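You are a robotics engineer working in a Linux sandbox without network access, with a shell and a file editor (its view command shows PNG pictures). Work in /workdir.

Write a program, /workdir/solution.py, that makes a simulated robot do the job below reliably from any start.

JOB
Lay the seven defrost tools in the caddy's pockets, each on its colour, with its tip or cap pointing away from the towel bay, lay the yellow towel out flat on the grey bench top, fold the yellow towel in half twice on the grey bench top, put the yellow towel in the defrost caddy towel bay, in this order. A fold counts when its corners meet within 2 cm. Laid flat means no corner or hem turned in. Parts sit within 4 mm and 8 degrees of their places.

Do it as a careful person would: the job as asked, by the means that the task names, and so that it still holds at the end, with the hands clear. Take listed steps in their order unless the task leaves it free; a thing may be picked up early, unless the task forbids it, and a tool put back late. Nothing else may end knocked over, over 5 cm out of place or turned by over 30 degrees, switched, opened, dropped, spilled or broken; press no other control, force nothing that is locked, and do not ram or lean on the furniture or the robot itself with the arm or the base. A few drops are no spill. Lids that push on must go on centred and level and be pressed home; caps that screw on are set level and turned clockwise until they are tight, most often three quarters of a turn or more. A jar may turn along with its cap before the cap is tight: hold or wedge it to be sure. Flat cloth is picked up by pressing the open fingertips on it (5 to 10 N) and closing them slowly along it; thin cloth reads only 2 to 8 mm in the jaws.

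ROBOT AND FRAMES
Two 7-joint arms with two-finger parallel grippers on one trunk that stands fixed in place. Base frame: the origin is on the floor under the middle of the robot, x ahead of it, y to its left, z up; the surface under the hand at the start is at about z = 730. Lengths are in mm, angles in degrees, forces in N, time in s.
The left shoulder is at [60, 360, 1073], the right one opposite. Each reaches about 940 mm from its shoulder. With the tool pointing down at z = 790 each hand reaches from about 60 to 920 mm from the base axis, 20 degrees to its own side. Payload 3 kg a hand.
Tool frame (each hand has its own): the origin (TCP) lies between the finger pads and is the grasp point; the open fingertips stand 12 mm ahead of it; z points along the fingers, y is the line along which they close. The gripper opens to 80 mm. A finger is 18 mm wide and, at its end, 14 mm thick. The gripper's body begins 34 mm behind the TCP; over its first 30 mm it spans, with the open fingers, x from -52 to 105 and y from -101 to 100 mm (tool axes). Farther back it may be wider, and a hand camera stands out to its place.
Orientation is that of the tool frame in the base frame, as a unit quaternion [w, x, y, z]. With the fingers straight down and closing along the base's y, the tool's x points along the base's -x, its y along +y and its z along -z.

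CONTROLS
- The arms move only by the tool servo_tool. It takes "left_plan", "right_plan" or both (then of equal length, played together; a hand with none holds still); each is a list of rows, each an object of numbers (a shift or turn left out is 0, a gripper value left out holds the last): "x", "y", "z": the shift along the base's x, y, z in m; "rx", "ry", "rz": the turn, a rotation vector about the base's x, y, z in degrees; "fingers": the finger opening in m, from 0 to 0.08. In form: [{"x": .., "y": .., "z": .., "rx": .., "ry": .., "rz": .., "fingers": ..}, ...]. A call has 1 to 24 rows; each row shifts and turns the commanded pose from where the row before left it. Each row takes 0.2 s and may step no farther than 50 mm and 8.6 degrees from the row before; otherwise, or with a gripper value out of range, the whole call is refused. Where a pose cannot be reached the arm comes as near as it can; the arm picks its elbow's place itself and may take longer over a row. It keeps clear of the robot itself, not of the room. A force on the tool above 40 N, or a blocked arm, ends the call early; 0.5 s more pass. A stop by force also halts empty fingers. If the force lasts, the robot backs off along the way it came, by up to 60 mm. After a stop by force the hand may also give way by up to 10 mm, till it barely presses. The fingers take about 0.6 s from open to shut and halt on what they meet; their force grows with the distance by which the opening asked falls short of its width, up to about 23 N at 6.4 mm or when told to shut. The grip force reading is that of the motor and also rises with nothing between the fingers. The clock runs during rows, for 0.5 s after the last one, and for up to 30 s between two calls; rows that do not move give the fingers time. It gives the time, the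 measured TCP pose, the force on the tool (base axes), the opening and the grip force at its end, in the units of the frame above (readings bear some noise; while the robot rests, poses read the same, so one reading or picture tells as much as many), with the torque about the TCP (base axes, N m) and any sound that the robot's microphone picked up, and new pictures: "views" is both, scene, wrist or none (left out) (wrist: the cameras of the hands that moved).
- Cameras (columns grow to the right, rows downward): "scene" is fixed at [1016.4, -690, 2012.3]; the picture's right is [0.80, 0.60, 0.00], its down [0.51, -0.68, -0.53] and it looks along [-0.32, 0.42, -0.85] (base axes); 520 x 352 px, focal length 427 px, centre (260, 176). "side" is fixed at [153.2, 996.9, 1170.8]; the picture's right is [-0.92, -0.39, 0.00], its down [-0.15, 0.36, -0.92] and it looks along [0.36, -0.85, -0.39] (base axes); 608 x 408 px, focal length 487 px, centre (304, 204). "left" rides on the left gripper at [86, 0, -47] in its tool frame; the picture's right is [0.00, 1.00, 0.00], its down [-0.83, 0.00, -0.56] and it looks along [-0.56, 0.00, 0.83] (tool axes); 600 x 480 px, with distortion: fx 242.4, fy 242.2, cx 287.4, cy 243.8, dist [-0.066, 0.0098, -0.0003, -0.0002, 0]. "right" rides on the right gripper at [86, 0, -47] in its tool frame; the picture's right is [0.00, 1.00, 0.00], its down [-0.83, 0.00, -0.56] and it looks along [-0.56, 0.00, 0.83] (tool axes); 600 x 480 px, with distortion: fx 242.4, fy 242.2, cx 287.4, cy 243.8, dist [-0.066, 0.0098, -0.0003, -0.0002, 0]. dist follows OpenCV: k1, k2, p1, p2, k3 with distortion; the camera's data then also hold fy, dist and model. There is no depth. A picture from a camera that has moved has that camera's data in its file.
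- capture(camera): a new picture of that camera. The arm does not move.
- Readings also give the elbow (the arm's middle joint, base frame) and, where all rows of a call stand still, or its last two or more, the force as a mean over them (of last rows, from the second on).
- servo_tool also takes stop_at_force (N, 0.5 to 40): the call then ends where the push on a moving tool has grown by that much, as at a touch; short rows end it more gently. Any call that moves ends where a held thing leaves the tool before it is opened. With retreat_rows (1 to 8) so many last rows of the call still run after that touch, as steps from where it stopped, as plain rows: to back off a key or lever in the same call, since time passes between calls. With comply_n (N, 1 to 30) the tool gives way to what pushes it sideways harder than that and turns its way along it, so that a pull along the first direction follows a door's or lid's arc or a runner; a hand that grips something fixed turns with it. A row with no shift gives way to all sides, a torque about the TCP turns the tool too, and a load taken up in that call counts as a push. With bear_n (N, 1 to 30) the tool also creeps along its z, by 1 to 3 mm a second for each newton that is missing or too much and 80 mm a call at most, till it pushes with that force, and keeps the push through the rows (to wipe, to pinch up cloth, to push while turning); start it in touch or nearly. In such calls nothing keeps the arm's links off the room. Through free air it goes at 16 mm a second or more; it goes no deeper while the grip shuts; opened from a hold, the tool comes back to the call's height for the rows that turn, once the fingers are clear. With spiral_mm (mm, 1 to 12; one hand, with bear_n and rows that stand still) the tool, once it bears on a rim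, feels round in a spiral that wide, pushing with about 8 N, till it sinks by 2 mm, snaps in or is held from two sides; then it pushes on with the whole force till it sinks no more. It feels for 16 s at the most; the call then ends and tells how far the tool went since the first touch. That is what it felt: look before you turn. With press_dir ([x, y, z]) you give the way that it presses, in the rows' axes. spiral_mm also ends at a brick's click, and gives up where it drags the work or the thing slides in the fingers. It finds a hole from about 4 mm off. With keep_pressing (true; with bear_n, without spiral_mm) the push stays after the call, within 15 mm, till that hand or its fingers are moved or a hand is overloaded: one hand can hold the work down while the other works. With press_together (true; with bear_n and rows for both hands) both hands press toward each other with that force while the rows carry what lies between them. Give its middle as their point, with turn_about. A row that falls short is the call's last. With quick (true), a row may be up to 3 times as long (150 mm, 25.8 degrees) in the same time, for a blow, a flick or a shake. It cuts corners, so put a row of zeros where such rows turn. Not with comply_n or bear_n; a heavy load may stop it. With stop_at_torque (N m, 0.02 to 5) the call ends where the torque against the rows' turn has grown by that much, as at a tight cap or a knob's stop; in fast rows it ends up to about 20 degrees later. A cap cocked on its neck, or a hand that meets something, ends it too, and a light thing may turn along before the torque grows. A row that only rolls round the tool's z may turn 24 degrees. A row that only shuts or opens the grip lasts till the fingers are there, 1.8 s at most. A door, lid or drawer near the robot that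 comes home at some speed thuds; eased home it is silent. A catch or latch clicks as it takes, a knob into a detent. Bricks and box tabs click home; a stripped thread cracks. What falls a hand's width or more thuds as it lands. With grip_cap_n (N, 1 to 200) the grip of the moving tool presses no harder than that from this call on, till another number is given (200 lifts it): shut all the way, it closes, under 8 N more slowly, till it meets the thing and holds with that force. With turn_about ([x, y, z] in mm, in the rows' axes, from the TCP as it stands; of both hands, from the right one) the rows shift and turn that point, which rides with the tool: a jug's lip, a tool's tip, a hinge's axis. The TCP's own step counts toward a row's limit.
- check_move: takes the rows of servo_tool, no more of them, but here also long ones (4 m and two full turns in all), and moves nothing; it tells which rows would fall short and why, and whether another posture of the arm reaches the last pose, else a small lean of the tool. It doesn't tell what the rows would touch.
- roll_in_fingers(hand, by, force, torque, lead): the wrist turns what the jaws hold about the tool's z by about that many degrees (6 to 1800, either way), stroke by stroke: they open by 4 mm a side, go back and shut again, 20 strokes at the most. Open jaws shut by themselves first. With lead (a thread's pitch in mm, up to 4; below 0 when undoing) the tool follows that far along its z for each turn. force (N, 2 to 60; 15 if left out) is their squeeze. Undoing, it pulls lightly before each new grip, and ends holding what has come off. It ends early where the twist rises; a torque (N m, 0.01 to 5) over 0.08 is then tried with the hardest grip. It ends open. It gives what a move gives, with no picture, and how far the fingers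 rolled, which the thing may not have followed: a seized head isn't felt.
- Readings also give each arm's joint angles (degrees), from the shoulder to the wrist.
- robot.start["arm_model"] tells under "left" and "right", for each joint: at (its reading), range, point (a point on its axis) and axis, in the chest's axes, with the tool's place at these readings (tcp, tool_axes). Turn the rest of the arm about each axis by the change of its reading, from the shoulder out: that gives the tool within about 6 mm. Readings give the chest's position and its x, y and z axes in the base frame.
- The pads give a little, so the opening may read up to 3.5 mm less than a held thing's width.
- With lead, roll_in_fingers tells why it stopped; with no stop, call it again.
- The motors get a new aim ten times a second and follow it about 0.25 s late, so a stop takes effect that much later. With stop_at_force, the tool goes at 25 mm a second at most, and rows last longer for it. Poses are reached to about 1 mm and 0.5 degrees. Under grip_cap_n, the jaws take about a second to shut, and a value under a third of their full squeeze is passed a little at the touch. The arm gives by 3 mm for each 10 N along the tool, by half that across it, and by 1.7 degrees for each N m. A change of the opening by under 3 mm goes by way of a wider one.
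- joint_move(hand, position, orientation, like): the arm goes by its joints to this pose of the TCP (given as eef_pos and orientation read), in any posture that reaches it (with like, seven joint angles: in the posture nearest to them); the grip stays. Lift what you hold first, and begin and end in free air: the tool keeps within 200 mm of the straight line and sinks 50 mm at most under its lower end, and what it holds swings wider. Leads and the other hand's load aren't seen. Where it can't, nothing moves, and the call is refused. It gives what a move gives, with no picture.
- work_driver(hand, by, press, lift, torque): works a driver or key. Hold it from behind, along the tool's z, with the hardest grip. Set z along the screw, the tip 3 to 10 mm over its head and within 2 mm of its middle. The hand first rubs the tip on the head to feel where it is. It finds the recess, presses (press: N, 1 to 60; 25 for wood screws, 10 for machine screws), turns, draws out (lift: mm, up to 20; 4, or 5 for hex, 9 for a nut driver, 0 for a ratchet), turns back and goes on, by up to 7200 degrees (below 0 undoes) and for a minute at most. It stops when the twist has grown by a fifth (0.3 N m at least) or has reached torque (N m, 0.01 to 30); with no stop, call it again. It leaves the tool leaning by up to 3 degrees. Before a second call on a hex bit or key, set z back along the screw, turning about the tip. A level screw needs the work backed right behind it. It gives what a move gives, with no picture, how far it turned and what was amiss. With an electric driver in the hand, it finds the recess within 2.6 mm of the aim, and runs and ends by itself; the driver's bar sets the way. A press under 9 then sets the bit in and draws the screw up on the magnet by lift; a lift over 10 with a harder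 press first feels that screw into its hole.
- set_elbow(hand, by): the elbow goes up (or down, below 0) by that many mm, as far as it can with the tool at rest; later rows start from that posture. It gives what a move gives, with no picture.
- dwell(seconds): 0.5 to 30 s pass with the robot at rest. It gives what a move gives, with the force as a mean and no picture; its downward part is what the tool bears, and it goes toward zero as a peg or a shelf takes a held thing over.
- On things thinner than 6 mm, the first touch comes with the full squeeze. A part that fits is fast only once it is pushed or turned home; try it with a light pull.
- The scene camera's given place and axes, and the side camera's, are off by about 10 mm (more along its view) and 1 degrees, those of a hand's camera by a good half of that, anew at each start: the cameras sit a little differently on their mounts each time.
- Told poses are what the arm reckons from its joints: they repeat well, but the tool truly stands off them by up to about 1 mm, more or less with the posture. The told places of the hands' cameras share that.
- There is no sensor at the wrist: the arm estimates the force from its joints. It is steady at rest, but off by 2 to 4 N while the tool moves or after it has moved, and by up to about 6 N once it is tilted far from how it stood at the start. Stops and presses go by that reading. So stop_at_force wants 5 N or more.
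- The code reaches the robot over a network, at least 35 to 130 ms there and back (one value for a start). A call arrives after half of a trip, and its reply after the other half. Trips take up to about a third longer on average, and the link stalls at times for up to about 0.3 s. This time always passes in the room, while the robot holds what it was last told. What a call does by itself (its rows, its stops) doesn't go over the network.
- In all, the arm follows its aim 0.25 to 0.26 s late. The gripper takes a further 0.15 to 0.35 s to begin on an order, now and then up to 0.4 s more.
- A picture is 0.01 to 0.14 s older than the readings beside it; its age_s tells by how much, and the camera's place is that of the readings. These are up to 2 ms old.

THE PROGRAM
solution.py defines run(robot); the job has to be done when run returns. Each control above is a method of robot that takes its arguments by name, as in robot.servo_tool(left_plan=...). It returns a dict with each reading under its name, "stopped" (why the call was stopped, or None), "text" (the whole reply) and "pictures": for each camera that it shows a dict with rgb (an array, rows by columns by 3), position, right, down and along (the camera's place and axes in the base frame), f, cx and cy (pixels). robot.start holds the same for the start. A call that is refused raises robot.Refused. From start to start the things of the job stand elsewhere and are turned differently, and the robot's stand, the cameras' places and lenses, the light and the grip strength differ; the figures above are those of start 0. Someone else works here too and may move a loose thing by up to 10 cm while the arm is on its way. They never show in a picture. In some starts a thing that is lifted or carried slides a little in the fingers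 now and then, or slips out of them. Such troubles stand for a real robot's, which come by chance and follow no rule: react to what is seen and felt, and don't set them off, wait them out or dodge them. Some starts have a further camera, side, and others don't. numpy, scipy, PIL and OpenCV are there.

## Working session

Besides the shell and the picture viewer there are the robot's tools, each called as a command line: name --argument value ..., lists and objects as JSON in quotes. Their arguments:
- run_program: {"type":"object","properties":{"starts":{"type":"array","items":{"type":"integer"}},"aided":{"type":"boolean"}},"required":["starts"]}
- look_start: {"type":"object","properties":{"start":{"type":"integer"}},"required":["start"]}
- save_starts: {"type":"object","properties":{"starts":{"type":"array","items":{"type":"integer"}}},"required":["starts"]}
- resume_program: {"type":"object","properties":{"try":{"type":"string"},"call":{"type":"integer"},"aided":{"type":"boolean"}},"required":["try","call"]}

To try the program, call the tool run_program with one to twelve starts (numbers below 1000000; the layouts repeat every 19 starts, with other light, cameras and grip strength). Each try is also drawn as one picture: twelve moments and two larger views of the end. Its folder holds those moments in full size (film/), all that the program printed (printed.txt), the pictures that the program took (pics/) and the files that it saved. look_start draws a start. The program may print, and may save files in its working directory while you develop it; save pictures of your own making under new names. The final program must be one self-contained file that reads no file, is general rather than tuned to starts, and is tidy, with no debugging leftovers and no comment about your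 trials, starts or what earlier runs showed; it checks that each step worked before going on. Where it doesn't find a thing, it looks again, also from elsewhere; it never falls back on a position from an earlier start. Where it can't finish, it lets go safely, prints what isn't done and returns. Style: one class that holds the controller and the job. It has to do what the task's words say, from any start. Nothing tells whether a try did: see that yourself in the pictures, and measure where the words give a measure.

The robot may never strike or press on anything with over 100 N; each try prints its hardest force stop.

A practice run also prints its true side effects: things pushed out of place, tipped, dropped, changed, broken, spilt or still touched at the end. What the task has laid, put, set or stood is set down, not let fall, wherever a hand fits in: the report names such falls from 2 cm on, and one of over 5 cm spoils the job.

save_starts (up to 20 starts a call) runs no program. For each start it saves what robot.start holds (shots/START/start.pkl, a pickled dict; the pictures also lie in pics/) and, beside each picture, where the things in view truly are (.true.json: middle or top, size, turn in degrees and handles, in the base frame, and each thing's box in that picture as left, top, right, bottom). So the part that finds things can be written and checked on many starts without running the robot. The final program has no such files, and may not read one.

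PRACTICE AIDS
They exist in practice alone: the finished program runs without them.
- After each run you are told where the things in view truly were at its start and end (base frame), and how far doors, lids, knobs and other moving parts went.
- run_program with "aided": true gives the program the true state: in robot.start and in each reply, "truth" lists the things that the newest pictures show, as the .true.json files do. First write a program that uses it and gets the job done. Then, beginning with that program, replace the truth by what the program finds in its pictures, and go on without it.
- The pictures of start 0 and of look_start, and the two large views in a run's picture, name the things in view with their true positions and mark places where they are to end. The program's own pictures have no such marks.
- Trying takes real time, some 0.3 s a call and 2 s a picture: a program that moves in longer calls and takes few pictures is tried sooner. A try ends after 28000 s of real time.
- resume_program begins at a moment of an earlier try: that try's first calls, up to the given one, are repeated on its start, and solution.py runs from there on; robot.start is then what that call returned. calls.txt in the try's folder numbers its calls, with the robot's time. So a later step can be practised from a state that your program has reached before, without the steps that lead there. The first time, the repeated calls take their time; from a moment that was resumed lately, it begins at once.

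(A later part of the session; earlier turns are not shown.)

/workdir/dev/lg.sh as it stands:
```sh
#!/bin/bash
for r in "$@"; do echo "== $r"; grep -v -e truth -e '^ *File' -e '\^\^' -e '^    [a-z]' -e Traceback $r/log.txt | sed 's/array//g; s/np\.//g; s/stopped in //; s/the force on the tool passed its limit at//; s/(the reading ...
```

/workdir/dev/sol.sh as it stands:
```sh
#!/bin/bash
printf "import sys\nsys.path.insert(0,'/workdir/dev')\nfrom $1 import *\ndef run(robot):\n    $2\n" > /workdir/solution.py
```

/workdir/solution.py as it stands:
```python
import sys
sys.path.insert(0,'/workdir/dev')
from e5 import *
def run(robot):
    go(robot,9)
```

```bash
cd /workdir; cat dev/tools.py; cat dev/e5.py; cat dev/harness.py; cat sol.sh lg.sh
```

```text
    # --------------------------------------------------- handling the tools

    def survey(self, names):
        """Looks over the bench, first beside the caddy, till these tools are found."""
        for name in names:
            self.tools.pop(name, None)
        for middle in ((0.0, 300.0), (0.0, 0.0), (0.0, 480.0), (0.0, -300.0)):
            middle = self.in_caddy(middle)
            views = []
            for offset in ((-100.0, -90.0), (130.0, -90.0), (130.0, 90.0), (-100.0, 90.0)):
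                place = middle + offset
                views.append(self.look_from_shoulder(place, 270.0))
            for name in SEARCH_ORDER:
                if name in names and name not in self.tools:
                    pose = self.find_tool(views, name, middle - (360.0, 260.0), (720.0, 520.0))
                    if pose is not None:
                        self.tools[name] = pose
            if all(name in self.tools for name in names):
                return

    def look_from_shoulder(self, target, height):
        """A picture of the left camera from above a place, with the hand facing away from its shoulder."""
        line = target[:2] - SHOULDER["left"][:2]
        target = SHOULDER["left"][:2] + unit(line) * np.clip(np.linalg.norm(line), 230.0, 800.0)
        return self.look("left", target, height, heading(line), 20.0, 24.0)

    def inspect(self, name):
        """Finds a tool's exact pose from two close views, one from each side, and returns these views."""
        for _ in range(3):
            if name in self.tools:
                place = self.tools[name][0][:2]
                aside = toward(heading(place - SHOULDER["left"][:2]) + 90.0) * 70.0
                aside *= 1.0 if aside @ (self.position("left")[:2] - place) > 0 else -1.0
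                views = [self.look_from_shoulder(place + way * aside, 175.0) for way in (1.0, -1.0)]
                pose = self.find_tool(views, name, place - 150.0, (300.0, 300.0))
                if pose is not None:
                    self.tools[name] = pose
                    self.follow_neighbours(views, name)
                    if np.linalg.norm(pose[0][:2] - place) < 45.0:
                        return views
                    continue
            self.survey([name])
        raise Trouble(f"the {name} was not found")

    def follow_neighbours(self, views, name):
        """Brings the poses of the loose tools near this one up to date."""
        for other, pose in list(self.tools.items()):
            if other != name and np.linalg.norm(pose[0] - self.tools[name][0]) < 110.0 and not self.is_home(other):
                pose, share = self.fit_tool(views, other, pose)
                if share < 0.45:
                    pose = self.find_tool(views, other, self.tools[name][0][:2] - 150.0, (300.0, 300.0))
                self.tools[other] = pose or self.tools[other]

    def home(self, name):
        """The pose of a tool that lies in its pocket."""
        return self.in_caddy((*POCKETS[name][:2], POCKET_FLOOR - BENCH)), turn("z", self.caddy[2])

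    def is_home(self, name):
        if name not in self.tools:
            return False
        pose, home = self.tools[name], self.home(name)
        x, y, z = (pose[0] - home[0]) @ home[1]
        return (np.hypot(x, y) < 3.4 and abs(z) < 2.8 and angle_between(pose[1][:, 0], home[1][:, 0]) < 4.5
                and angle_between(pose[1][:, 2], UP) < 7.0)

    def obstacles(self, name):
        """Points on the edges of the other tools and of the caddy."""
        shares = np.linspace(0.0, 1.0, 30)[:, None, None]
        rim = self.in_caddy([(x, y, RIM - BENCH) for x, y in ((-175, -135), (175, -135), (175, 135), (-175, 135))])
        fine = np.linspace(0.0, 1.0, 100)[:, None, None]
        points = [(rim * fine + np.roll(rim, 1, 0) * (1 - fine)).reshape(-1, 3)]
        for other, (place, rotation) in self.tools.items():
            if other != name:
                for _, corners in SHAPES[other]:
                    first, second = np.triu_indices(len(corners), 1)
                    points.append((corners[first] * shares + corners[second] * (1 - shares)).reshape(-1, 3) @ rotation.T + place)
        return np.vstack(points)

    @staticmethod
    def finger_room(points, place, rotation, opening):
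        """The least distance between these points and the fingers or the hand's body at this pose and opening."""
        x, y, z = ((points - place) @ rotation).T
        outer = opening / 2 + 14.0 + 0.58 * np.clip(-1.0 - z, 0.0, 25.0)
        finger = np.max([np.abs(x) - 9.0, np.abs(y) - outer, opening / 2 - 4.0 - np.abs(y), 2.0 * (z - TIP)], axis=0)
        body = np.max([x - 105.0, -52.0 - x, np.abs(y) - 101.0, z + 34.0], axis=0)
        return float(min(finger.min(), body.min()))

    @staticmethod
    def side_up(rotation):
        """A turn about the tool's length by a multiple of 90 degrees that leaves its z pointing most nearly up."""
        return max((turn("x", roll) for roll in (0, 90, 180, 270)), key=lambda roll: (rotation @ roll)[2, 2])

    def plan_grip(self, name, backward=None, places=None, pitch=0.0):
        """The best grip across a tool: its room, the hand's pose, the opening and the width that is gripped."""
        place, rotation = self.tools[name]
        roll = self.side_up(rotation)
        if backward is None:
            backward = self.wrist_room("left", place, heading(rotation[:, 0])) < 0.0
        points = self.obstacles(name)
        points = points[np.linalg.norm(points - place, axis=1) < 190.0]
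        points = np.vstack([points, place - 100.0 * UP])
        slope = np.degrees(np.arcsin(rotation[2, 0]))
        frame = rotation @ roll @ turn("y", slope - np.clip(slope, -14.0, 14.0))
        best = None
        for along, cost in places or GRIPS[name]:
            part = next(corners for _, corners in SHAPES[name] if corners[:, 0].min() <= along <= corners[:, 0].max()) @ roll
            low, high = part.min(0), part.max(0)
            tips = place + rotation @ roll @ (along, (low[1] + high[1]) / 2, low[2] + 5.0)
            hand = self.within_reach("left", tips, frame @ down(180.0 * backward, pitch), most=20.0)
            for spare in (22.0, 16.0, 11.0, 7.0, 4.0):
                width = high[1] - low[1]
                drop = (width / 2 + spare / 2 + 14.0) * abs(hand[2, 1]) + 9.0 * abs(hand[2, 0])
                tcp = at(tips, max(tips[2], BENCH + 2.0 + drop)) - TIP * hand[:, 2]
                room = min(self.finger_room(points, tcp, hand, width + spare), spare / 2 - 0.5)
                score = min(room, 5.0) + 0.1 * room - cost
                if best is None or score > best["score"]:
                    best = {"score": score, "room": room, "pose": (tcp, hand), "opening": width + spare, "width": width}
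        return best

    def grip_tool(self, name, plan):
        """Takes a tool with the left hand and lifts it; plan gives the grip. Returns the tool's pose in the hand."""
        for _ in range(4):
            views = self.inspect(name)
            grip = plan()
            place, rotation = grip["pose"]
            self.hop("left", place - 48.0 * rotation[:, 2], rotation, clearance=105.0, fingers=80.0, settle=1)
            views.append(self.photograph("left"))
            pose, _ = self.fit_tool(views, name, self.tools[name], (4.0, 3.0, 2.0))
            if self.fit_tool(views[-1:], name, pose, (3.0,), spread=(1.0,) * 6)[1] > 0.3:
                break
        else:
            raise Trouble(f"the {name} is not where it was seen")
        self.tools[name] = pose
        grip = plan(backward=rotation[:, 0] @ pose[1][:, 0] > 0)
        place, rotation = grip["pose"]
        self.move("left", place - 31.0 * rotation[:, 2], rotation, fingers=grip["opening"], settle=3)
        if self.travel({"left": [(place, rotation)]}, step=5.0, stop_at_force=9.0):
            if np.linalg.norm(self.position("left") - place) > 9.0:
                raise Trouble(f"the fingers met something beside the {name}")
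            self.travel({"left": [(self.position("left") + 1.5 * UP, None)]})
        self.set_fingers(["left"], 0.0)
        if not -4.5 < self.opening("left") - grip["width"] < 2.5:
            raise Trouble(f"the {name} was not gripped squarely")
        held = self.squared_in_hand(name, pose)
        self.travel({"left": [(self.position("left") + 15.0 * UP, None)]}, step=8.0)
        return held

    def squared_in_hand(self, name, pose):
        """The pose, in the left hand's frame, of a tool that the shut fingers have centred and squared."""
        hand = self.rotation("left")
        rotation = hand.T @ pose[1]
        across = max((sign * axis for axis in rotation.T for sign in (1, -1)), key=lambda axis: axis[1])
        square = turn(np.cross(across, (0.0, 1.0, 0.0)), angle_between(across, (0.0, 1.0, 0.0)))
        middle = square @ hand.T @ (self.middle_of(name, pose) - self.position("left")) * (1.0, 0.0, 1.0)
        return middle - square @ rotation @ self.middle_of(name), square @ rotation

    def see_in_hand(self, name, held):
        """The held tool's pose in the hand as the camera sees it now."""
        if self.opening("left") < 5.0:
            raise Trouble(f"the {name} slipped from the fingers")
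        view = self.photograph("left")
        place, rotation = view["tcp"], view["tool"]
        fits = [self.fit_tool([view], name, (place + rotation @ (held[0] + shift * held[1][:, 0]), rotation @ held[1]),
                              (12.0, 8.0, 5.0, 3.0, 2.0), spread=(6.0, 0.6, 1.5, 0.7, 2.5, 0.7)) for shift in (0.0, -8.0, 8.0)]
        pose, share = max(fits, key=lambda fit: fit[1] + 0.03 * (fit is fits[0]))
        return ((pose[0] - place) @ rotation, rotation.T @ pose[1]) if share > 0.3 else held

    @staticmethod
    def hand_for(held, pose):
        """The hand's pose that brings a held tool to this pose."""
        rotation = pose[1] @ held[1].T
        return pose[0] - rotation @ held[0], rotation

    def lower_and_release(self, hand, place, rotation, slack=3.0):
        """Lowers what the hand holds till it is there or touches, opens a little and rises."""
        self.move(hand, place + 12.0 * UP, rotation, step=22.0, settle=1)
        self.travel({hand: [(place, rotation)]}, step=4.0, stop_at_force=7.0)
        self.set_fingers([hand], min(self.opening(hand) + slack + 2.0, 80.0))
        self.travel({hand: [(self.position(hand) - 24.0 * rotation[:, 2], None)]}, step=8.0)

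    def put_in_pocket(self, name, held):
        """Carries a held tool to its pocket and lays it in."""
        home = self.home(name)
        place, rotation = self.hand_for(held, home)
        self.hop("left", place + self.in_caddy((0.0, 60.0, 50.0)) - self.in_caddy((0.0, 0.0, 0.0)), rotation,
                 clearance=95.0, settle=1)
        place, rotation = self.hand_for(self.see_in_hand(name, held), home)
        lowest = (place + TIP * rotation[:, 2])[2] - 9.0 * abs(rotation[2, 0])
        place = place + max(0.5, RIM + 1.0 - lowest) * UP
        self.move("left", place + 40.0 * UP, rotation)
        self.tools[name] = home
        self.lower_and_release("left", place, rotation)

    def put_aside(self, name, held):
        """Sets a held tool down in the empty towel bay, with its tip toward the pockets if the wrist can do that."""
        place, rotation = self.position("left"), self.rotation("left") @ held[1]
        spot = self.in_caddy(BAY_CENTRE)
        hand_yaw = heading(-self.rotation("left")[:, 0]) - heading(rotation[:, 0])
        yaw = max((0.0, 90.0, -90.0), key=lambda yaw: self.wrist_room("left", spot, yaw + hand_yaw) > 15.0)
        roll = self.side_up(rotation)
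        rotation = turn("z", yaw) @ roll.T
        body = SHAPES[name][0][1] @ rotation.T
        pose = (at(spot, BAY_FLOOR + 0.5 - body[:, 2].min()), rotation)
        place, rotation = self.hand_for(held, pose)
        self.hop("left", place + 45.0 * UP, rotation, clearance=95.0)
        self.tools[name] = pose
        self.lower_and_release("left", place, rotation, 10.0)

    def pack_tool(self, name):
        """One go at a tool: into its pocket if it can be taken the right way round, else a step toward that."""
        held = self.grip_tool(name, lambda **options: self.plan_grip(name, **options))
        if held[1][0, 0] < -0.8 and held[1][2, 2] < -0.8:
            self.put_in_pocket(name, held)
            self.check_pocket(name)
        else:
            self.put_aside(name, held)

    def check_pocket(self, name):
        """Looks from two sides at how a tool lies in its pocket."""
        place = self.home(name)[0][:2]
        views = [self.look_from_shoulder(place + (0.0, side), 175.0) for side in (-60.0, 70.0)]
        pose, share = self.fit_tool(views, name, self.home(name), (6.0, 4.0, 3.0, 2.0), spread=(4.0, 4.0, 3.0, 4.0, 3.0, 3.0))
        self.tools[name] = pose
        if share < 0.4:
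            self.survey([name])

    def pack_tools(self):
        """Lays the tools in their pockets, each time the first in order that lies upright and has room for the fingers."""
        self.survey(POCKETS)
        goes = dict.fromkeys(SHAPES, 0)
        while True:
            loose = [name for name in SHAPES if not self.is_home(name) and goes[name] < 7]
            if not loose:
                return

            def hindrance(name):
                if name not in self.tools:
                    return 3
                return 2 * (self.tools[name][1][2, 2] < 0.7) + (self.plan_grip(name)["room"] < 3.0) + (goes[name] > 3)

            name = min(loose, key=hindrance)
            goes[name] += 1
            try:
                self.pack_tool(name)
            except Trouble as trouble:
                print(f"with the {name}: {trouble}")
                self.free_hand()

    def free_hand(self):
        """Opens the left hand where it is, if that is low, and lifts it clear."""
        place = self.position("left")
        self.set_fingers(["left"], min(self.opening("left") + 8.0, 80.0))
        self.travel({"left": [(at(place, max(place[2], BENCH + 60.0)), None)]}, step=10.0)
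from harness import *
def rpy(R): return Rotation.from_matrix(R).as_euler('ZYX',degrees=True)
class Tool(Dev):
    def err(s,n,pose=None):
        pose=pose or s.tools.get(n); t=s.robot.truth.get(n)
        if pose is None or t is None: return 'NONE'
        c=pose[0]+pose[1][:,2]*t['size'][2]/2; y=rpy(pose[1])
        return 'err %s dyaw %.1f pitch %.0f roll %.0f (T%d)'%(c-t['centre'],wrap(y[0]-t['yaw']-90),y[1],y[2],t['tilt'])
    helped=True
    def find_tool(s,views,n,low,size):
        p=super().find_tool(views,n,low,size); t=s.robot.truth.get(n)
        if not s.helped or t is None or not np.all(np.abs(np.array(t['centre'][:2])-low-np.array(size)/2)<np.array(size)/2-20): return p
        if p is None or np.linalg.norm(s.middle_of(n,p)-t['centre'])>12 or abs(wrap(rpy(p[1])[0]-t['yaw']-90))>15 and t['tilt']<60 or abs(angle_between(p[1][:,2],UP)-t['tilt'])>25:
            s.say('  WRONG',n,s.err(n,p) if p else None); F=[]
            for yaw in ((0,) if t['tilt']<60 else range(0,360,30)):
              for roll in ((0,) if t['tilt']<60 else (90,-90)):
                R=turn('z',t['yaw']+90+yaw)@turn('x',roll); F.append(s.fit_tool(views,n,(np.array(t['centre'])-R[:,2]*t['size'][2]/2,R)))
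            p=max(F,key=lambda f:f[1])[0]
        return p
    def survey(s,names):
        s.tag='survey'; super().survey(names)
        for n in names: s.say('  survey',n,s.err(n))
    def inspect(s,n):
        s.tag='ins '+n; v=super().inspect(n); s.say('  inspect',n,s.err(n),'%.2f'%s.fit_tool(v,n,s.tools[n],(2.,))[1]); s.tag='hover '+n; return v
    def grip_tool(s,n,plan):
        def p(**k):
            s.g=plan(**k); return s.g
        h=super().grip_tool(n,p); s.say('  grip',s.err(n),'room %.1f open %.0f got %.1f'%(s.g['room'],s.g['opening'],s.opening('left')),h[0],rpy(np.diag([-1,1,-1.])@h[1])); return h
    def see_in_hand(s,n,held):
        s.tag='held '+n; h=super().see_in_hand(n,held); P,R=s.position('left'),s.rotation('left')
        s.say('  held','KEPT' if h is held else '',h[0]-held[0],rpy(held[1].T@h[1]),s.err(n,(P+R@h[0],R@h[1])),s.opening('left')); return h
    def put_aside(s,n,h): s.say('  ASIDE',n); super().put_aside(n,h)
    def check_pocket(s,n):
        s.tag='check '+n; super().check_pocket(n); t=s.robot.truth[n]; b=s.robot.truth['defrost caddy towel bay']['top']
        s.say('  POCKET',n,s.is_home(n),s.err(n),'true',np.array(t['centre'])-(b[0]+72+POCKETS[n][0],b[1]+POCKETS[n][1],748+t['size'][2]/2),t['yaw']+90)
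    def photograph(s,hand):
        v=super().photograph(hand); pickle.dump(s.tools,open('v/%03d.tools'%v['k'],'wb')); return v
    def pack_tool(s,n):
        s.goes=getattr(s,'goes',0)+1
        if s.goes>s.maxgoes: raise KeyboardInterrupt
        s.say('GO',n); super().pack_tool(n)
def go(robot,most=10):
    j=Tool(robot); j.maxgoes=most
    def f():
        j.calibrate()
        try: j.pack_tools()
        except KeyboardInterrupt: pass
        j.say('DONE',[n for n in SHAPES if not j.is_home(n)])
    guard(f)
import sys,time,pickle,builtins,os,functools
import numpy as np, cv2
sys.path.insert(0,'/workdir/dev')
import job
from job import *
_lf=open('log.txt','a',buffering=1)
def log(*a): builtins.print(*a,file=_lf)
job.print=log
np.set_printoptions(precision=1,suppress=True,linewidth=200)
class Spy:
    def __init__(s,r): s.r=r; s.n=0; s.start=r.start; s.Refused=r.Refused; s.truth={}; s.note(r.start); s.time=0
    def note(s,rep):
        for t in rep.get('truth') or []: s.truth[t['name']]=t
        s.time=rep.get('time',0)
    def __getattr__(s,k):
        f=getattr(s.r,k)
        def g(**kw):
            s.n+=1; rep=f(**kw); s.note(rep); s.last=rep
            if rep.get('stopped'): log('   STOP',s.n,rep['stopped'][:110])
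            return rep
        return g
class Dev(DefrostJob):
    trace=('pinch','draw_out','spread','fold_once','is_flat')
    def __init__(s,robot):
        super().__init__(Spy(robot)); s.t0=time.time(); s.k=0; s.tag=''; s.most=10; s.p=dict(b=30.,arch=[(.06,.1),(.2,.22),(.4,.31),(.6,.32),(.8,.23),(.94,.09),(1.,0.)],a2=22.,b2=41.,w2=56.,roll=7.,n3=10.); os.makedirs('v',exist_ok=True)
    def photograph(s,hand):
        v=super().photograph(hand); d=dict(v); d['truth']=s.robot.last.get('truth'); d['tag']=s.tag; d['n']=s.robot.n
        d['mount']=s.mount[hand].copy(); d['caddy']=s.caddy; d['rgb']=cv2.imencode('.png',v['rgb'])[1]
        pickle.dump(d,open('v/%03d.pkl'%s.k,'wb')); v['k']=s.k; s.k+=1
        return v
    def say(s,*a): log('[%d c%d t%.0f r%.0f]'%(s.k,s.robot.n,s.robot.time,time.time()-s.t0),*a)
    def tw(s):
        t=s.robot.truth.get('yellow towel')
        return (np.array(t['own_corners']).astype(int).tolist(),t['lies_open']) if t else None
    def find_towel(s,e,*a,**k):
        s.tag='towel'; t=super().find_towel(e,*a,**k); b,sd,f=s.rectangle_of(t)
        s.say('towel area %.2f'%(t['area']/120000),sd,'fault %.0f'%f,[(c['at'].astype(int).tolist(),int(c['angle']),'S' if c['square'] else '') for c in t['corners']]); log('      truth',s.tw())
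        return t
    def pinch(s,grips,*a,**k):
        r=super().pinch(grips,*a,**k); s.say('  pinch',r,[(h,s.position(h),round(g[1]),s.opening(h),s.state[h+'_grasp_force']) for h,g in grips.items()]); return r
    def turn_over(s,e,ends): s.say('TURN',e['at'],ends); return super().turn_over(e,ends)
    def follow(s,paths,**k):
        try: return super().follow(paths,**k)
        except Trouble:
            for h in paths: log('      FAIL',h,'want',paths[h][-1][0],'at',s.position(h),s.state[h+'_joint angles'],s.state[h+'_elbow'])
            log('      ',[l for l in s.state['text'].split('\n') if 'short' in l or 'reach' in l]); raise
    def draw_out(s,t,tip): s.say('DRAW',tip and tip['at']); return super().draw_out(t,tip)
    def spread(s,grips,finals,*a): s.say('SPREAD',[g[0] for g in grips.values()],a); return super().spread(grips,finals,*a)
    def corner_shift(s,h,e,l):
        s.tag='shift'; r=super().corner_shift(h,e,l); s.say('  shift',h,e,r,s.tw()[0]); return r
    def lay_over(s,T,*a): super().lay_over(T,*a); s.say('  laid',[s.position(h) for h in T])
    def straighten(s,h):
        e=s.state[h+'_joint angles']; n=s.robot.n; super().straighten(h)
        if s.robot.n>n: log('      straighten',h,e,s.state[h+'_joint angles'])
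    def calibrate(s):
        s.tag='cal'; super().calibrate(); s.say('CAL',s.caddy.round(2).tolist(),{h:m.round(2).tolist() for h,m in s.mount.items()}); s.keep()
    def keep(s): pickle.dump((s.caddy,s.mount),open('cal.pkl','wb'))
    def recall(s,run): s.caddy,s.mount=pickle.load(open('/workdir/runs/%s/cal.pkl'%run,'rb')); s.keep()
    def true_caddy(s):
        b=s.robot.truth['defrost caddy towel bay']; s.caddy=np.array([b['top'][0]+72,b['top'][1],0.])
def guard(f):
    import traceback
    try: f()
    except Exception: log(traceback.format_exc()); builtins.print(traceback.format_exc()[-90:])cat: sol.sh: No such file or directory
cat: lg.sh: No such file or directory
```

```bash
cd /workdir/dev; cat sol.sh lg.sh; cat see.py; cat cloth.py
```

```text
#!/bin/bash
printf "import sys\nsys.path.insert(0,'/workdir/dev')\nfrom $1 import *\ndef run(robot):\n    $2\n" > /workdir/solution.py
#!/bin/bash
for r in "$@"; do echo "== $r"; grep -v -e truth -e '^ *File' -e '\^\^' -e '^    [a-z]' -e Traceback $r/log.txt | sed 's/array//g; s/np\.//g; s/stopped in //; s/the force on the tool passed its limit at//; s/(the readings.*//; s/; the commanded.*//; s/  */ /g' | cut -c1-${W:-170}; done
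    # ----------------------------------------------------- seeing the caddy

    @staticmethod
    def chroma(rgb):
        """Red against green and yellow against blue, whatever the brightness."""
        red, green, blue = np.moveaxis(np.asarray(rgb, np.float32), -1, 0)
        total = red + green + blue + 60.0
        return np.stack([(red - green) / total, ((red + green) / 2 - blue) / total], -1)

    def match_pockets(self, view):
        """The caddy's pose that best explains the row of colours in a view, and how well it does."""
        low, size, scale = np.array([150.0, -450.0]), (900.0, 1300.0), 3.0
        image = self.from_above(view, self.chroma(view["rgb"]), low, size, scale, POCKET_FLOOR)
        image += np.random.default_rng(0).normal(0.0, 0.01, image.shape).astype(np.float32)
        best = (-1.0, None)
        for yaw in np.arange(-40.0, 41.0, 4.0):
            rotation = turn("z", yaw)[:2, :2]
            half = np.ceil(np.abs(rotation) @ (66.0, 130.0) / scale).astype(int)
            pattern = np.full((*(2 * half + 1), 3), (60, 70, 95), np.uint8)
            for x, y, length, width, colour in POCKETS.values():
                box = (x - 99.5, y) + np.array([(-1, -1), (1, -1), (1, 1), (-1, 1)]) * (length / 2, width / 2)
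                cv2.fillConvexPoly(pattern, np.round(box @ rotation.T / scale + half)[:, ::-1].astype(np.int32), colour)
            scores = cv2.matchTemplate(image, self.chroma(pattern), cv2.TM_CCOEFF_NORMED)
            cell = np.unravel_index(np.argmax(scores), scores.shape)
            if scores[cell] > best[0]:
                best = (float(scores[cell]), np.append(low + (cell + half) * scale - 99.5 * toward(yaw), yaw))
        return best

    def pocket_edges(self, view, names, reach):
        """Points on these pockets' outlines, the pixels near which they show, and the directions across them there."""
        points, normals = [], []
        for name in set(names) - {"drain bung"}:
            x, y, length, width, _ = POCKETS[name]
            for normal, depth, span in ((0, length, width), (90, width, length), (180, length, width), (270, width, length)):
                for along in np.linspace(-0.5, 0.5, max(3, int(span / 8))) * (span - 8.0):
                    points.append(at((x, y) + toward(normal) * (depth / 2 + 0.25) + toward(normal + 90) * along, 0.0))
                    normals.append(at(toward(normal), 0.0))
        floor, normals = np.array(points) + (POCKET_FLOOR - BENCH) * UP, np.array(normals)
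        rim = floor + POCKET_MARGIN * normals + (RIM - POCKET_FLOOR) * UP
        low, high, side, out = (self.project(view, self.in_caddy(p))
                                for p in (floor, rim, floor + np.cross(normals, UP), floor + normals))
        across = (side - low)[:, ::-1] * (1.0, -1.0)
        across *= (np.sign((across * (out - low)).sum(1)) / np.maximum(np.linalg.norm(across, axis=1), 1e-6))[:, None]
        gap = ((high - low) * across).sum(1)
        hidden = (gap < 0)[:, None]
        steps = np.arange(-reach - 1.0, reach + 1.01, 0.25)
        lines = (np.where(hidden, high, low)[:, None] + steps[:, None] * across[:, None]).astype(np.float32)
        colours = cv2.remap(view["rgb"].astype(np.float32), lines[..., 0], lines[..., 1], cv2.INTER_CUBIC)
        inner, outer = colours[:, :-8], colours[:, 8:]
        contrast = np.linalg.norm(inner - outer, axis=2) * (outer.max(2) < inner.max(2) + 20.0)
        clear = cv2.remap(self.unblocked(view), lines[..., 0], lines[..., 1], cv2.INTER_NEAREST).min(1) > 0
        good = clear & (contrast.max(1) > 22.0) & ((gap < 0) | (gap > 1.2))
        found = lines[np.arange(len(lines)), contrast.argmax(1) + 4]
        return np.where(hidden, rim, floor)[good], found[good], across[good]

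    def adjust_to_pockets(self, views, edges, hands):
        """Fits the caddy's pose and these hands' camera mounts to edge points; returns the share of them that agree."""
        spread = np.tile([6.0, 6.0, 8.0, 0.8, 0.8, 0.8], len(hands))

        def misfit(values):
            self.caddy = values[:3]
            self.mount.update(zip(hands, values[3:].reshape(-1, 6)))
            return np.concatenate([((self.project(view, self.in_caddy(points)) - found) * across).sum(1)
                                   for view, (points, found, across) in zip(views, edges)] + [0.5 * values[3:] / spread])

        if sum(len(points) for points, _, _ in edges) < 12:
            return 0.0
        fit = least_squares(misfit, np.concatenate([self.caddy] + [self.mount[hand] for hand in hands]),
                            loss="soft_l1", f_scale=0.3, max_nfev=40)
        return float(np.mean(np.abs(misfit(fit.x)) < 0.8))

    def fit_pockets(self, views, names, hands=(), reaches=(8.0, 5.0, 3.0, 2.0)):
        for reach in reaches:
            agreement = self.adjust_to_pockets(views, [self.pocket_edges(view, names, reach) for view in views], hands)
        return agreement

    def find_caddy(self):
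        """Searches the bench from high up for the row of pockets."""
        for place in ((520.0, 170.0), (560.0, -100.0), (520.0, 420.0), (620.0, 170.0)):
            view = self.look("left", place, 440.0)
            score, self.caddy = self.match_pockets(view)
            if score > 0.6:
                return view
        raise Trouble("the caddy was not found")

    def calibrate(self):
        """Finds the caddy and, from views of its pockets from several sides, how each camera sits on its hand."""
        # Each look: the point looked at in the caddy's frame, the hand's yaw, the camera's height and the hand's pitch.
        looks = {"left": (((75, 0), 0, 200, 10), ((75, 130), 0, 230, 10), ((75, -130), 0, 230, 10), ((75, 0), 60, 215, 12),
                          ((75, 0), -75, 215, 12), ((75, 0), -150, 400, 5)),
                 "right": (((75, -40), 0, 260, 5), ((75, -210), 0, 300, 5), ((75, -50), 45, 380, 20),
                           ((75, -50), 105, 300, 5))}
        for _ in range(3):
            self.park("right")
            views = [self.find_caddy()]
            for hand in HANDS:
                views += [self.look(hand, self.in_caddy(point), height, yaw + self.caddy[2], pitch, 8.0)
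                          for point, yaw, height, pitch in looks[hand]]
                self.park(hand)
            edges = []
            for view in views:
                self.caddy = self.match_pockets(view)[1]
                self.fit_pockets([view], POCKETS, [view["hand"]])
                edges.append(self.pocket_edges(view, POCKETS, 2.0))
                self.mount[view["hand"]] = np.zeros(6)
            self.adjust_to_pockets(views, edges, HANDS)
            if self.fit_pockets(views, POCKETS, HANDS, reaches=(3.0, 2.0)) > 0.75:
                return
            self.mount = {hand: np.zeros(6) for hand in HANDS}
        raise Trouble("the cameras could not be calibrated on the caddy")
    # ----------------------------------------------------- seeing the towel

    def towel_outline(self, view, z):
        """The towel's outline on the bench, a point per mm, and whether all of it is in sight."""
        rgb = cv2.GaussianBlur(view["rgb"].astype(np.float32), (0, 0), 0.8)
        red, green, blue = rgb[..., 0], rgb[..., 1], rgb[..., 2]
        yellow = (np.minimum(red, 1.15 * green) - blue) / (np.maximum(red, green) + 14.0)
        yellow[green < 0.45 * red] = 0.0
        low, size, scale = np.array([150.0, -1150.0]), (1000.0, 1600.0), 1.5
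        sight = self.from_above(view, self.unblocked(view), low, size, scale, z) > 250
        mask = (self.from_above(view, yellow, low, size, scale, z) > 0.36) & sight
        pockets = self.in_caddy([(30, -150), (185, -150), (185, 150), (30, 150)])
        mask = mask.astype(np.uint8)
        cv2.fillConvexPoly(mask, np.round((pockets - low)[:, ::-1] / scale).astype(np.int32), 0)
        mask = cv2.morphologyEx(mask, cv2.MORPH_CLOSE, np.ones((5, 5), np.uint8))
        contours, _ = cv2.findContours(mask, cv2.RETR_EXTERNAL, cv2.CHAIN_APPROX_NONE)
        contour = max(contours, key=cv2.contourArea, default=None)
        if contour is None or cv2.contourArea(contour) * scale ** 2 < 5000.0:
            return None, False
        cells = contour[:, 0, ::-1]
        whole = bool(cv2.erode(sight.astype(np.uint8), np.ones((5, 5), np.uint8))[cells[:, 0], cells[:, 1]].all())
        points = low + cells * scale
        if cross2(points, np.roll(points, -1, 0)).sum() < 0:
            points = points[::-1]
        points = sum(np.roll(points, shift, 0) for shift in (-1, 0, 1)) / 3
        points = np.vstack([points, points[:1]])
        run = np.concatenate([[0.0], np.cumsum(np.linalg.norm(np.diff(points, axis=0), axis=1))])
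        marks = np.arange(0.0, run[-1], 1.0)
        return np.column_stack([np.interp(marks, run, points[:, axis]) for axis in (0, 1)]), whole

    @staticmethod
    def corners_of(outline):
        """The outline's convex corners: place, the two legs, the angle and how far the legs run straight."""
        count = len(outline)
        before, after = np.roll(outline, 24, 0) - outline, np.roll(outline, -24, 0) - outline
        angles = np.degrees(np.arctan2(cross2(after, before), (after * before).sum(1))) % 360
        corners = []
        for index in np.flatnonzero(angles < 132):
            if np.argmin(angles[(index + np.arange(-22, 23)) % count]) != 22:
                continue
            legs, bases, runs = [], [], []
            for way in (1, -1):
                points = outline[(index + way * np.arange(8, min(420, count // 2))) % count]
                near = points[:32]
                leg = np.linalg.svd(near - near.mean(0), full_matrices=False)[2][0]
                leg = leg * np.sign(leg @ (near[-1] - near[0]))
                astray = np.abs(cross2(leg, points - near.mean(0))) > 2.2 + 0.07 * np.arange(len(points))
                legs.append(leg)
                bases.append(near.mean(0))
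                runs.append(8 + (int(np.argmax(astray)) if astray.any() else len(points)))
            place, sine, blunt = outline[index], cross2(legs[0], legs[1]), 20.0
            if sine > 0.3 and min(runs) > 38:
                meet = bases[0] + legs[0] * cross2(bases[1] - bases[0], legs[1]) / sine
                blunt = float(np.linalg.norm(meet - place))
            if blunt < 7.0:
                place = meet
            else:
                legs = [unit(outline[(index + way * 40) % count] - place) for way in (1, -1)]
            angle = angle_between(*legs)
            corners.append({"at": place, "legs": legs, "runs": runs, "angle": angle, "inward": unit(legs[0] + legs[1]),
                            "square": bool(abs(angle - 90) < 13 and blunt < 7.0)})
        return corners

    def find_towel(self, expected, lowest=430.0, layers=1):
        """Looks at the towel from above until all of it is in sight; if it is not there, searches the bench."""
        places = [expected, (600.0, -350.0), (550.0, -700.0), (800.0, -400.0), (480.0, -50.0)]
        for place in places:
            height = lowest
            for _ in range(3):
                view = self.look("right", place, height)
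                self.straighten("right")
                outline, whole = self.towel_outline(view, BENCH + CLOTH * layers)
                if outline is None:
                    break
                if whole:
                    area = cross2(outline, np.roll(outline, -1, 0)).sum() / 2
                    return {"outline": outline, "corners": self.corners_of(outline), "area": area, "view": view,
                            "centre": (outline.min(0) + outline.max(0)) / 2}
                place, height = (outline.min(0) + outline.max(0)) / 2, height + 50.0
        raise Trouble("the towel was not found")

    @staticmethod
    def rectangle_of(towel):
        """The best rectangle round the towel: its corners, its sides (long first) and how far the outline falls inside."""
        outline = towel["outline"]
        box = cv2.boxPoints(cv2.minAreaRect(outline.astype(np.float32))).astype(float)
        sides = np.linalg.norm(box - np.roll(box, -1, 0), axis=1)[:2]
        corner_gap = max(np.linalg.norm(outline - corner, axis=1).min() for corner in box)
        inside = np.min([np.abs(cross2(unit(box[(k + 1) % 4] - box[k]), outline - box[k])) for k in range(4)], axis=0)
        return box, np.sort(sides)[::-1], max(corner_gap, inside.max())

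    def is_flat(self, towel):
        _, sides, fault = self.rectangle_of(towel)
        square = sum(corner["square"] for corner in towel["corners"])
        return (square == 4 and fault < 14.0 and towel["area"] > 0.945 * TOWEL_LONG * TOWEL_SHORT
                and sides[0] > TOWEL_LONG - 12 and sides[1] > TOWEL_SHORT - 12)

    # --------------------------------------------------- handling the towel

    def cloth_area(self):
        """Where the towel is worked: x of the near edge, and y of the side toward the caddy."""
        corners = self.in_caddy([(-175, -135), (175, -135)])
        return self.caddy[0] - 205.0, corners[:, 1].min() - 75.0

    def press(self, hands, newtons):
        for _ in range(5):
            self.servo(**{hand + "_plan": [{}] * 3 for hand in hands}, bear_n=newtons)
            if all(self.force(hand)[2] > newtons - 2.5 for hand in hands):
                return

    def pinch(self, grips, width, layers, newtons, roll=0.0):
        """Presses the open fingertips on the cloth and shuts them; returns the hands that got nothing.

        Each grip is (xy, yaw, inward); a roll lowers the finger that is on the outer side.
        """
        poses = {}
        for hand, (xy, yaw, inward) in grips.items():
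            place = at(xy, BENCH + TIP + CLOTH * layers + 3.0)
            rotation = self.within_reach(hand, place, turn(np.cross(at(inward, 0.0), UP), roll) @ down(yaw), most=16.0)
            poses[hand] = (place - at(TIP * rotation[:2, 2], 0.0), rotation)
            self.hop(hand, poses[hand][0] + 40.0 * UP, rotation, clearance=150.0, fingers=width)
        self.follow({hand: [(place + 16.0 * UP, None)] for hand, (place, _) in poses.items()}, step=25.0)
        self.travel({hand: [pose] for hand, pose in poses.items()}, step=5.0, stop_at_force=8.0)
        self.press(grips, newtons)
        rows = [{"fingers": width / 2000.0}, {"fingers": 0.0}]
        if self.servo(**{hand + "_plan": rows for hand in grips}, bear_n=newtons):
            self.servo(**{hand + "_plan": [{}, {"fingers": 0.0}] for hand in grips}, bear_n=newtons - 2.0)
        self.travel({hand: [(self.position(hand) + 14.0 * UP, None)] for hand in grips}, step=7.0, fingers=0.0, settle=1)
< truncated lines 243-255 >
...28.0, **options):
        """Moves hands that hold the cloth, leaning them where the reach needs it and keeping their bodies off the bench."""
        def pose(hand, place, rotation):
            rotation = self.within_reach(hand, place, rotation)
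            body = np.array([(x, y, -34.0) for x in (-52.0, 105.0) for y in (-100.0, 100.0)]) @ rotation[2]
            return at(place, max(place[2], BENCH + 8.0 - body.min())), rotation

        self.follow({hand: [pose(hand, *mark) for mark in path] for hand, path in paths.items()},
                    step=step, tolerance=40.0, **options)
        if any(self.opening(hand) < 1.0 for hand in paths):
            raise Trouble("the towel slipped from the fingers")

    def let_go(self, hands, width=50.0):
        self.set_fingers(hands, width)
        self.travel({hand: [(self.position(hand) + 30.0 * UP, None), (self.position(hand) + 120.0 * UP, None)]
                     for hand in hands}, step=40.0)

    def corner_grip(self, hand, corner, final, end):
        """A pinch astride the corner's bisector, and the yaw at which that bisector points along final."""
        yaw, change = heading(corner["inward"]), wrap(final - heading(corner["inward"]))
        low, high = WRIST_TURN[hand]
        swing = heading(end - SHOULDER[hand][:2]) - heading(corner["at"] - SHOULDER[hand][:2])

        def room(option):
            first = self.wrist_turn(hand, corner["at"], option)
            last = first + change - swing
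            return min(first - low, high - first, last - low, high - last)

        yaw = max((yaw, yaw + 180.0), key=room)
        return (corner["at"] + 35.0 * corner["inward"], yaw, corner["inward"]), yaw + change

    def can_pinch(self, hand, xy):
        near, _ = self.cloth_area()
        place = at(xy, BENCH + TIP)
        local = turn("z", -self.caddy[2])[:2, :2] @ (xy - self.caddy[:2])
        return (self.stretch(hand, place, self.within_reach(hand, place, down(), most=14.0)) <= REACH
                and np.linalg.norm(xy - SHOULDER[hand][:2]) > 250.0 and xy[0] > near - 5.0 and local[1] < -170.0)

    def can_take(self, hand, corner):
        return self.can_pinch(hand, corner["at"] + 30.0 * corner["inward"])

    def draw_out(self, towel, tip):
        """Hangs the towel from one point and lays it down lengthwise, so that its farthest corner trails."""
        near, side = self.cloth_area()
        x = max(near + 170.0, 480.0)
        if tip is None:
            outline = towel["outline"]
            cells = np.mgrid[outline[:, 0].min():outline[:, 0].max():8, outline[:, 1].min():outline[:, 1].max():8]
            shape = outline.astype(np.float32)
            xy = max((cell for cell in cells.reshape(2, -1).T if self.can_pinch("right", cell)),
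                     key=lambda cell: cv2.pointPolygonTest(shape, tuple(cell), True), default=towel["centre"])
            yaw = final = 0.0
            if self.pinch({"right": (xy, yaw, toward(90.0))}, 46.0, 6, 8.0):
                raise Trouble("the heap could not be pinched")
        else:
            grip, final = self.corner_grip("right", tip, -90.0, np.array([x, side]))
            yaw = grip[1]
            self.take({"right": grip})
        final = final if self.wrist_room("right", np.array([x, side]), final) > 0 else final + 30.0
        self.carry({"right": [(at(self.position("right"), BENCH + 220.0), down(yaw)),
                              (at((x, -760.0), BENCH + 510.0), down(final)),
                              (at((x, -830.0), BENCH + 500.0), down(final))]}, step=36.0, settle=3)
        self.carry({"right": [(at((x, -770.0), BENCH + 460.0), down(final)), (at((x, -370.0), BENCH + 230.0), down(final)),
                              (at((x, side - 60.0), BENCH + 45.0), down(final)),
                              (at((x, side - 30.0), BENCH + 28.0), down(final))]}, step=32.0)
        self.let_go(["right"])
        return np.array([x, side - 250.0])

    def spread(self, grips, finals, lane, span, drop, start, end, width):
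        """Takes the towel with both hands, stretches it between them and lays it down while they go from start to end."""
        lanes = {"left": lane, "right": lane - span}
        self.hop("right", at(grips["right"][0], BENCH + 150.0), down(grips["right"][1]), tolerance=60.0)
        self.take(grips, width)
        sign = np.sign(end - start)
        way = [(start, drop + 25.0), (start + sign * 60.0, drop - 10.0), (end - sign * 35.0, 36.0), (end, 19.0)]
        self.carry({hand: [(self.position(hand) + 90.0 * UP, down(grips[hand][1])),
                           (at((start, lanes[hand]), BENCH + drop + 60.0), down(finals[hand]))] for hand in HANDS},
                   settle=4)
        self.carry({hand: [(at((x, lanes[hand]), BENCH + z), down(finals[hand])) for x, z in way] for hand in HANDS},
                   step=24.0)
        self.let_go(HANDS)
        self.park("left")
        return np.array([end - sign * drop / 2, lane - span / 2])

    def spread_diagonal(self, pair):
        """Stretches the towel between two opposite corners, which leaves it doubled along that diagonal."""
        near, side = self.cloth_area()
        start, grips, finals = max(near - 100.0, 270.0), {}, {}
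        for hand, corner, final, y in zip(HANDS, pair, (-90.0, 90.0), (side - 25.0, side - 450.0)):
            grips[hand], finals[hand] = self.corner_grip(hand, corner, final, np.array([start + 170.0, y]))
        span = float(np.clip(np.linalg.norm(grips["left"][0] - grips["right"][0]), 420.0, 428.0))
        return self.spread(grips, finals, side - 25.0, span, 240.0, start, max(near + 240.0, start + 300.0), 46.0)

    def spread_hem(self, pair, away):
        """Hangs the towel from a long hem and lays it flat, going away from the robot or toward it."""
        near, side = self.cloth_area()
        line = unit(pair[1]["at"] - pair[0]["at"])
        inward = toward(heading(line) + (-90.0 if away else 90.0))
        grips, span = {}, TOWEL_LONG - 2.0 - 2 * HEM_GRIP[1]
        for hand, corner, along in zip(HANDS, pair, (line, -line)):
            depth = HEM_GRIP[0] if corner["square"] else 22.0
            grips[hand] = (corner["at"] + HEM_GRIP[1] * along + depth * inward, heading(along), inward)
            span -= 0.0 if corner["square"] else 6.0
        hem = max(near, 345.0)
        start, end = (max(hem - 50.0, 300.0), hem + 271.0) if away else (hem + 345.0, hem + 25.0)
        return self.spread(grips, {"left": -90.0, "right": 90.0}, side - 45.0, span, TOWEL_SHORT - 20.0, start, end, 44.0)

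    def corner_pairs(self, towel):
        """Pairs of corners that the left and the right hand can take together, with the distance between them."""
        tips = [corner for corner in towel["corners"] if corner["angle"] < 105]
        for first in tips:
            for second in tips:
                if (first["at"][1] - second["at"][1] > 220.0 and self.can_take("left", first)
                        and self.can_take("right", second)):
                    yield (first, second), float(np.linalg.norm(first["at"] - second["at"]))

    def long_hem(self, towel):
        """The pair of corners that most surely ends a long hem, and whether the towel lies toward the robot from it."""
        best = None
        for pair, distance in self.corner_pairs(towel):
            square = [corner for corner in pair if corner["square"]]
            if not square or not (340.0 if len(square) == 2 else 370.0) < distance < TOWEL_LONG + 14:
                continue
            line = unit(pair[1]["at"] - pair[0]["at"])
            askew = [min(angle_between(leg, line * way) for leg in corner["legs"]) for corner, way in zip(pair, (1, -1))]
            if max(askew) > 25.0:
                continue
            score = 60.0 * len(square) - sum(askew) - 0.5 * abs(distance - TOWEL_LONG)
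            if best is None or score > best[0]:
                best = (score, pair, cross2(line, towel["centre"] - pair[0]["at"]) < 0)
        return best and best[1:]

    def hem_contrast(self, towel, start, end):
        """How strongly the edge of a layer shows along about this line on the towel."""
        view, shape = towel["view"], towel["outline"].astype(np.float32)
        shade = np.log(view["rgb"][..., :2].astype(np.float32).sum(2) + 10.0)
        along, across = np.linspace(0.0, 1.0, 50)[:, None], np.arange(-26.0, 26.1, 1.0)
        normal = toward(heading(end - start) + 90.0)
        points = (start * (1 - along) + end * along)[:, None] + across[:, None] * normal
        pixels = self.project(view, np.dstack([points, np.full(points.shape[:2], BENCH + 2 * CLOTH)])).astype(np.float32)
        bends = np.diff(cv2.GaussianBlur(cv2.remap(shade, pixels[..., 0], pixels[..., 1], cv2.INTER_LINEAR), (3, 1), 0), 2)
        bends *= np.array([[cv2.pointPolygonTest(shape, tuple(point), True) > 7.0 for point in row[1:-1]] for row in points])
        columns = range(4, bends.shape[1] - 4)
        lines = (np.round(np.linspace(first, last, 50)).astype(int) for first in columns for last in columns)
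        return max(np.abs(bends[np.arange(50)[:, None], line[:, None] + np.arange(-4, 5)].mean(0)).sum() for line in lines)

    def upper_ear(self, towel):
        """Of a towel doubled along its diagonal toward the robot: the upper layer's corner and the ends of the fold."""
        outline, corners = towel["outline"], [corner["at"] for corner in towel["corners"]]
        if len(corners) < 3 or not 0.41 < towel["area"] / (TOWEL_LONG * TOWEL_SHORT) < 0.66:
            return None
        ends = max(((a, b) for a in corners for b in corners if a[1] >= b[1]), key=lambda e: np.linalg.norm(e[0] - e[1]))
        line = unit(ends[1] - ends[0])
        normal = toward(heading(line) - 90.0)
        depths = (outline - ends[0]) @ normal
        if np.linalg.norm(ends[1] - ends[0]) < 440.0 or normal[0] > -0.8 or depths.min() < -35.0 or depths.max() < 165.0:
            return None
        ears = []
        for tip, way in zip(ends, (1.0, -1.0)):
            ideal = (ends[0] + ends[1]) / 2 + way * 70.0 * line + 240.0 * normal
            place = outline[np.argmin(np.linalg.norm(outline - ideal - 25.0 * normal, axis=1))]
            ear = min(towel["corners"], key=lambda corner: np.linalg.norm(corner["at"] - place))
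            if not ear["square"] or np.linalg.norm(ear["at"] - place) > 25.0:
                ear = {"at": place, "inward": -normal}
            aim = (ideal + ear["at"]) / 2
            ears.append((self.hem_contrast(towel, aim + 0.3 * (tip - aim), aim + 0.65 * (tip - aim)), ear))
        ear = max(ears, key=lambda found: found[0])[1]
        return (ear, ends) if self.can_take("right", ear) else None

    def turn_over(self, ear, ends):
        """Opens the doubled towel like a book."""
        normal = toward(heading(ends[1] - ends[0]) + 90.0)
        yaw = heading(normal) + 90.0
        yaw -= 180.0 if self.wrist_room("right", ear["at"], yaw) < 25.0 else 0.0
        self.take({"right": (ear["at"] + 26.0 * ear["inward"], yaw, ear["inward"])}, 44.0)
        grip = self.position("right")[:2]
        depth = normal @ (ends[0] - grip)
        arch = [(0.12, 0.25), (0.45, 0.55), (1.0, 0.7), (1.5, 0.55), (1.88, 0.25), (2.08, 0.0)]
        self.carry({"right": [(at(grip + ahead * depth * normal, BENCH + 26.0 + up * depth), down(yaw))
                              for ahead, up in arch]}, step=30.0)
        self.let_go(["right"])
        return (ends[0] + ends[1]) / 2

    def next_cloth_step(self, towel, done):
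        """The step that should bring the towel nearer to lying flat, as its name and what it takes hold of."""
        share = towel["area"] / (TOWEL_LONG * TOWEL_SHORT)
        last = done[-1] if done else None
        hem = self.long_hem(towel) if share > 0.67 else None
        if hem and done[-3:] != ["hem"] * 3:
            return "hem", hem
        ear = self.upper_ear(towel) if last == "diagonal" or share > 0.5 else None
        if ear and done[-2:] != ["ear"] * 2:
            return "ear", ear
        pair, distance = max(self.corner_pairs(towel), key=lambda found: found[1], default=(None, 0.0))
        if distance > 455.0 and last != "diagonal" and (pair[1]["angle"] > 65.0 or share > 0.46):
            return "diagonal", (pair,)

        def promise(corner):
            if last == "diagonal":
                return -corner["at"][0]
            return -corner["at"][1] if last == "draw" else np.linalg.norm(corner["at"] - towel["centre"])

        tips = [corner for corner in towel["corners"] if corner["angle"] < 115 and self.can_take("right", corner)]
        if done[-4:] == ["draw"] * 4 and len(done) % 2 == 0:
            tips = [corner for corner in tips if abs(corner["at"][1] - towel["centre"][1]) < 170.0]
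        return "draw", (towel, max(tips, key=lambda corner: 100.0 * corner["square"] + promise(corner), default=None))

    def lay_flat(self, expected):
        """Works the towel open: drawn out by a corner, stretched along its diagonal, opened, and laid by a long hem."""
        steps = {"draw": self.draw_out, "diagonal": self.spread_diagonal, "ear": self.turn_over, "hem": self.spread_hem}
        done = []
        for _ in range(self.most):
            towel = self.find_towel(expected)
            if self.is_flat(towel) and self.lies_for_folding(towel):
                return towel
            name, arguments = self.next_cloth_step(towel, done)
            done.append(name)
            try:
                expected = steps[name](*arguments)
            except Trouble as trouble:
                print(f"while laying the towel out: {trouble}")
                self.put_cloth_down()
        raise Trouble("the towel could not be laid flat")

    def lies_for_folding(self, towel):
        """Whether the towel's long hems run across in front of the robot, where both hands can take them."""
        corners = self.towel_corners(towel)
        near, side = self.cloth_area()
        hem = corners[0] - corners[1]
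        return (np.linalg.norm(hem) > 350.0 and abs(heading(hem) - 90.0) < 10.0 and -35.0 < corners[0, 1] - side + 15.0 < 30.0
                and np.all(np.abs(corners[:2, 0] - max(near, 345.0) - 10.0) < 25.0))

    def put_cloth_down(self):
        """Lowers whatever cloth the hands still hold to the free bench and clears the hands."""
        near, side = self.cloth_area()
        holding = [hand for hand in HANDS if 1.0 < self.opening(hand) < 30.0]
        if holding:
            span = float(np.linalg.norm(self.position("left") - self.position("right"))) if len(holding) == 2 else 0.0
            lanes = {"left": side - 110.0, "right": side - (110.0 + min(span, 400.0) if span else 330.0)}
            self.travel({hand: [(at((near + 130.0, lanes[hand]), max(self.position(hand)[2], BENCH + 100.0)), None),
                                (at((near + 130.0, lanes[hand]), BENCH + 75.0), None)] for hand in holding}, step=25.0)
        self.let_go(HANDS, 60.0)
        self.park("left")
```

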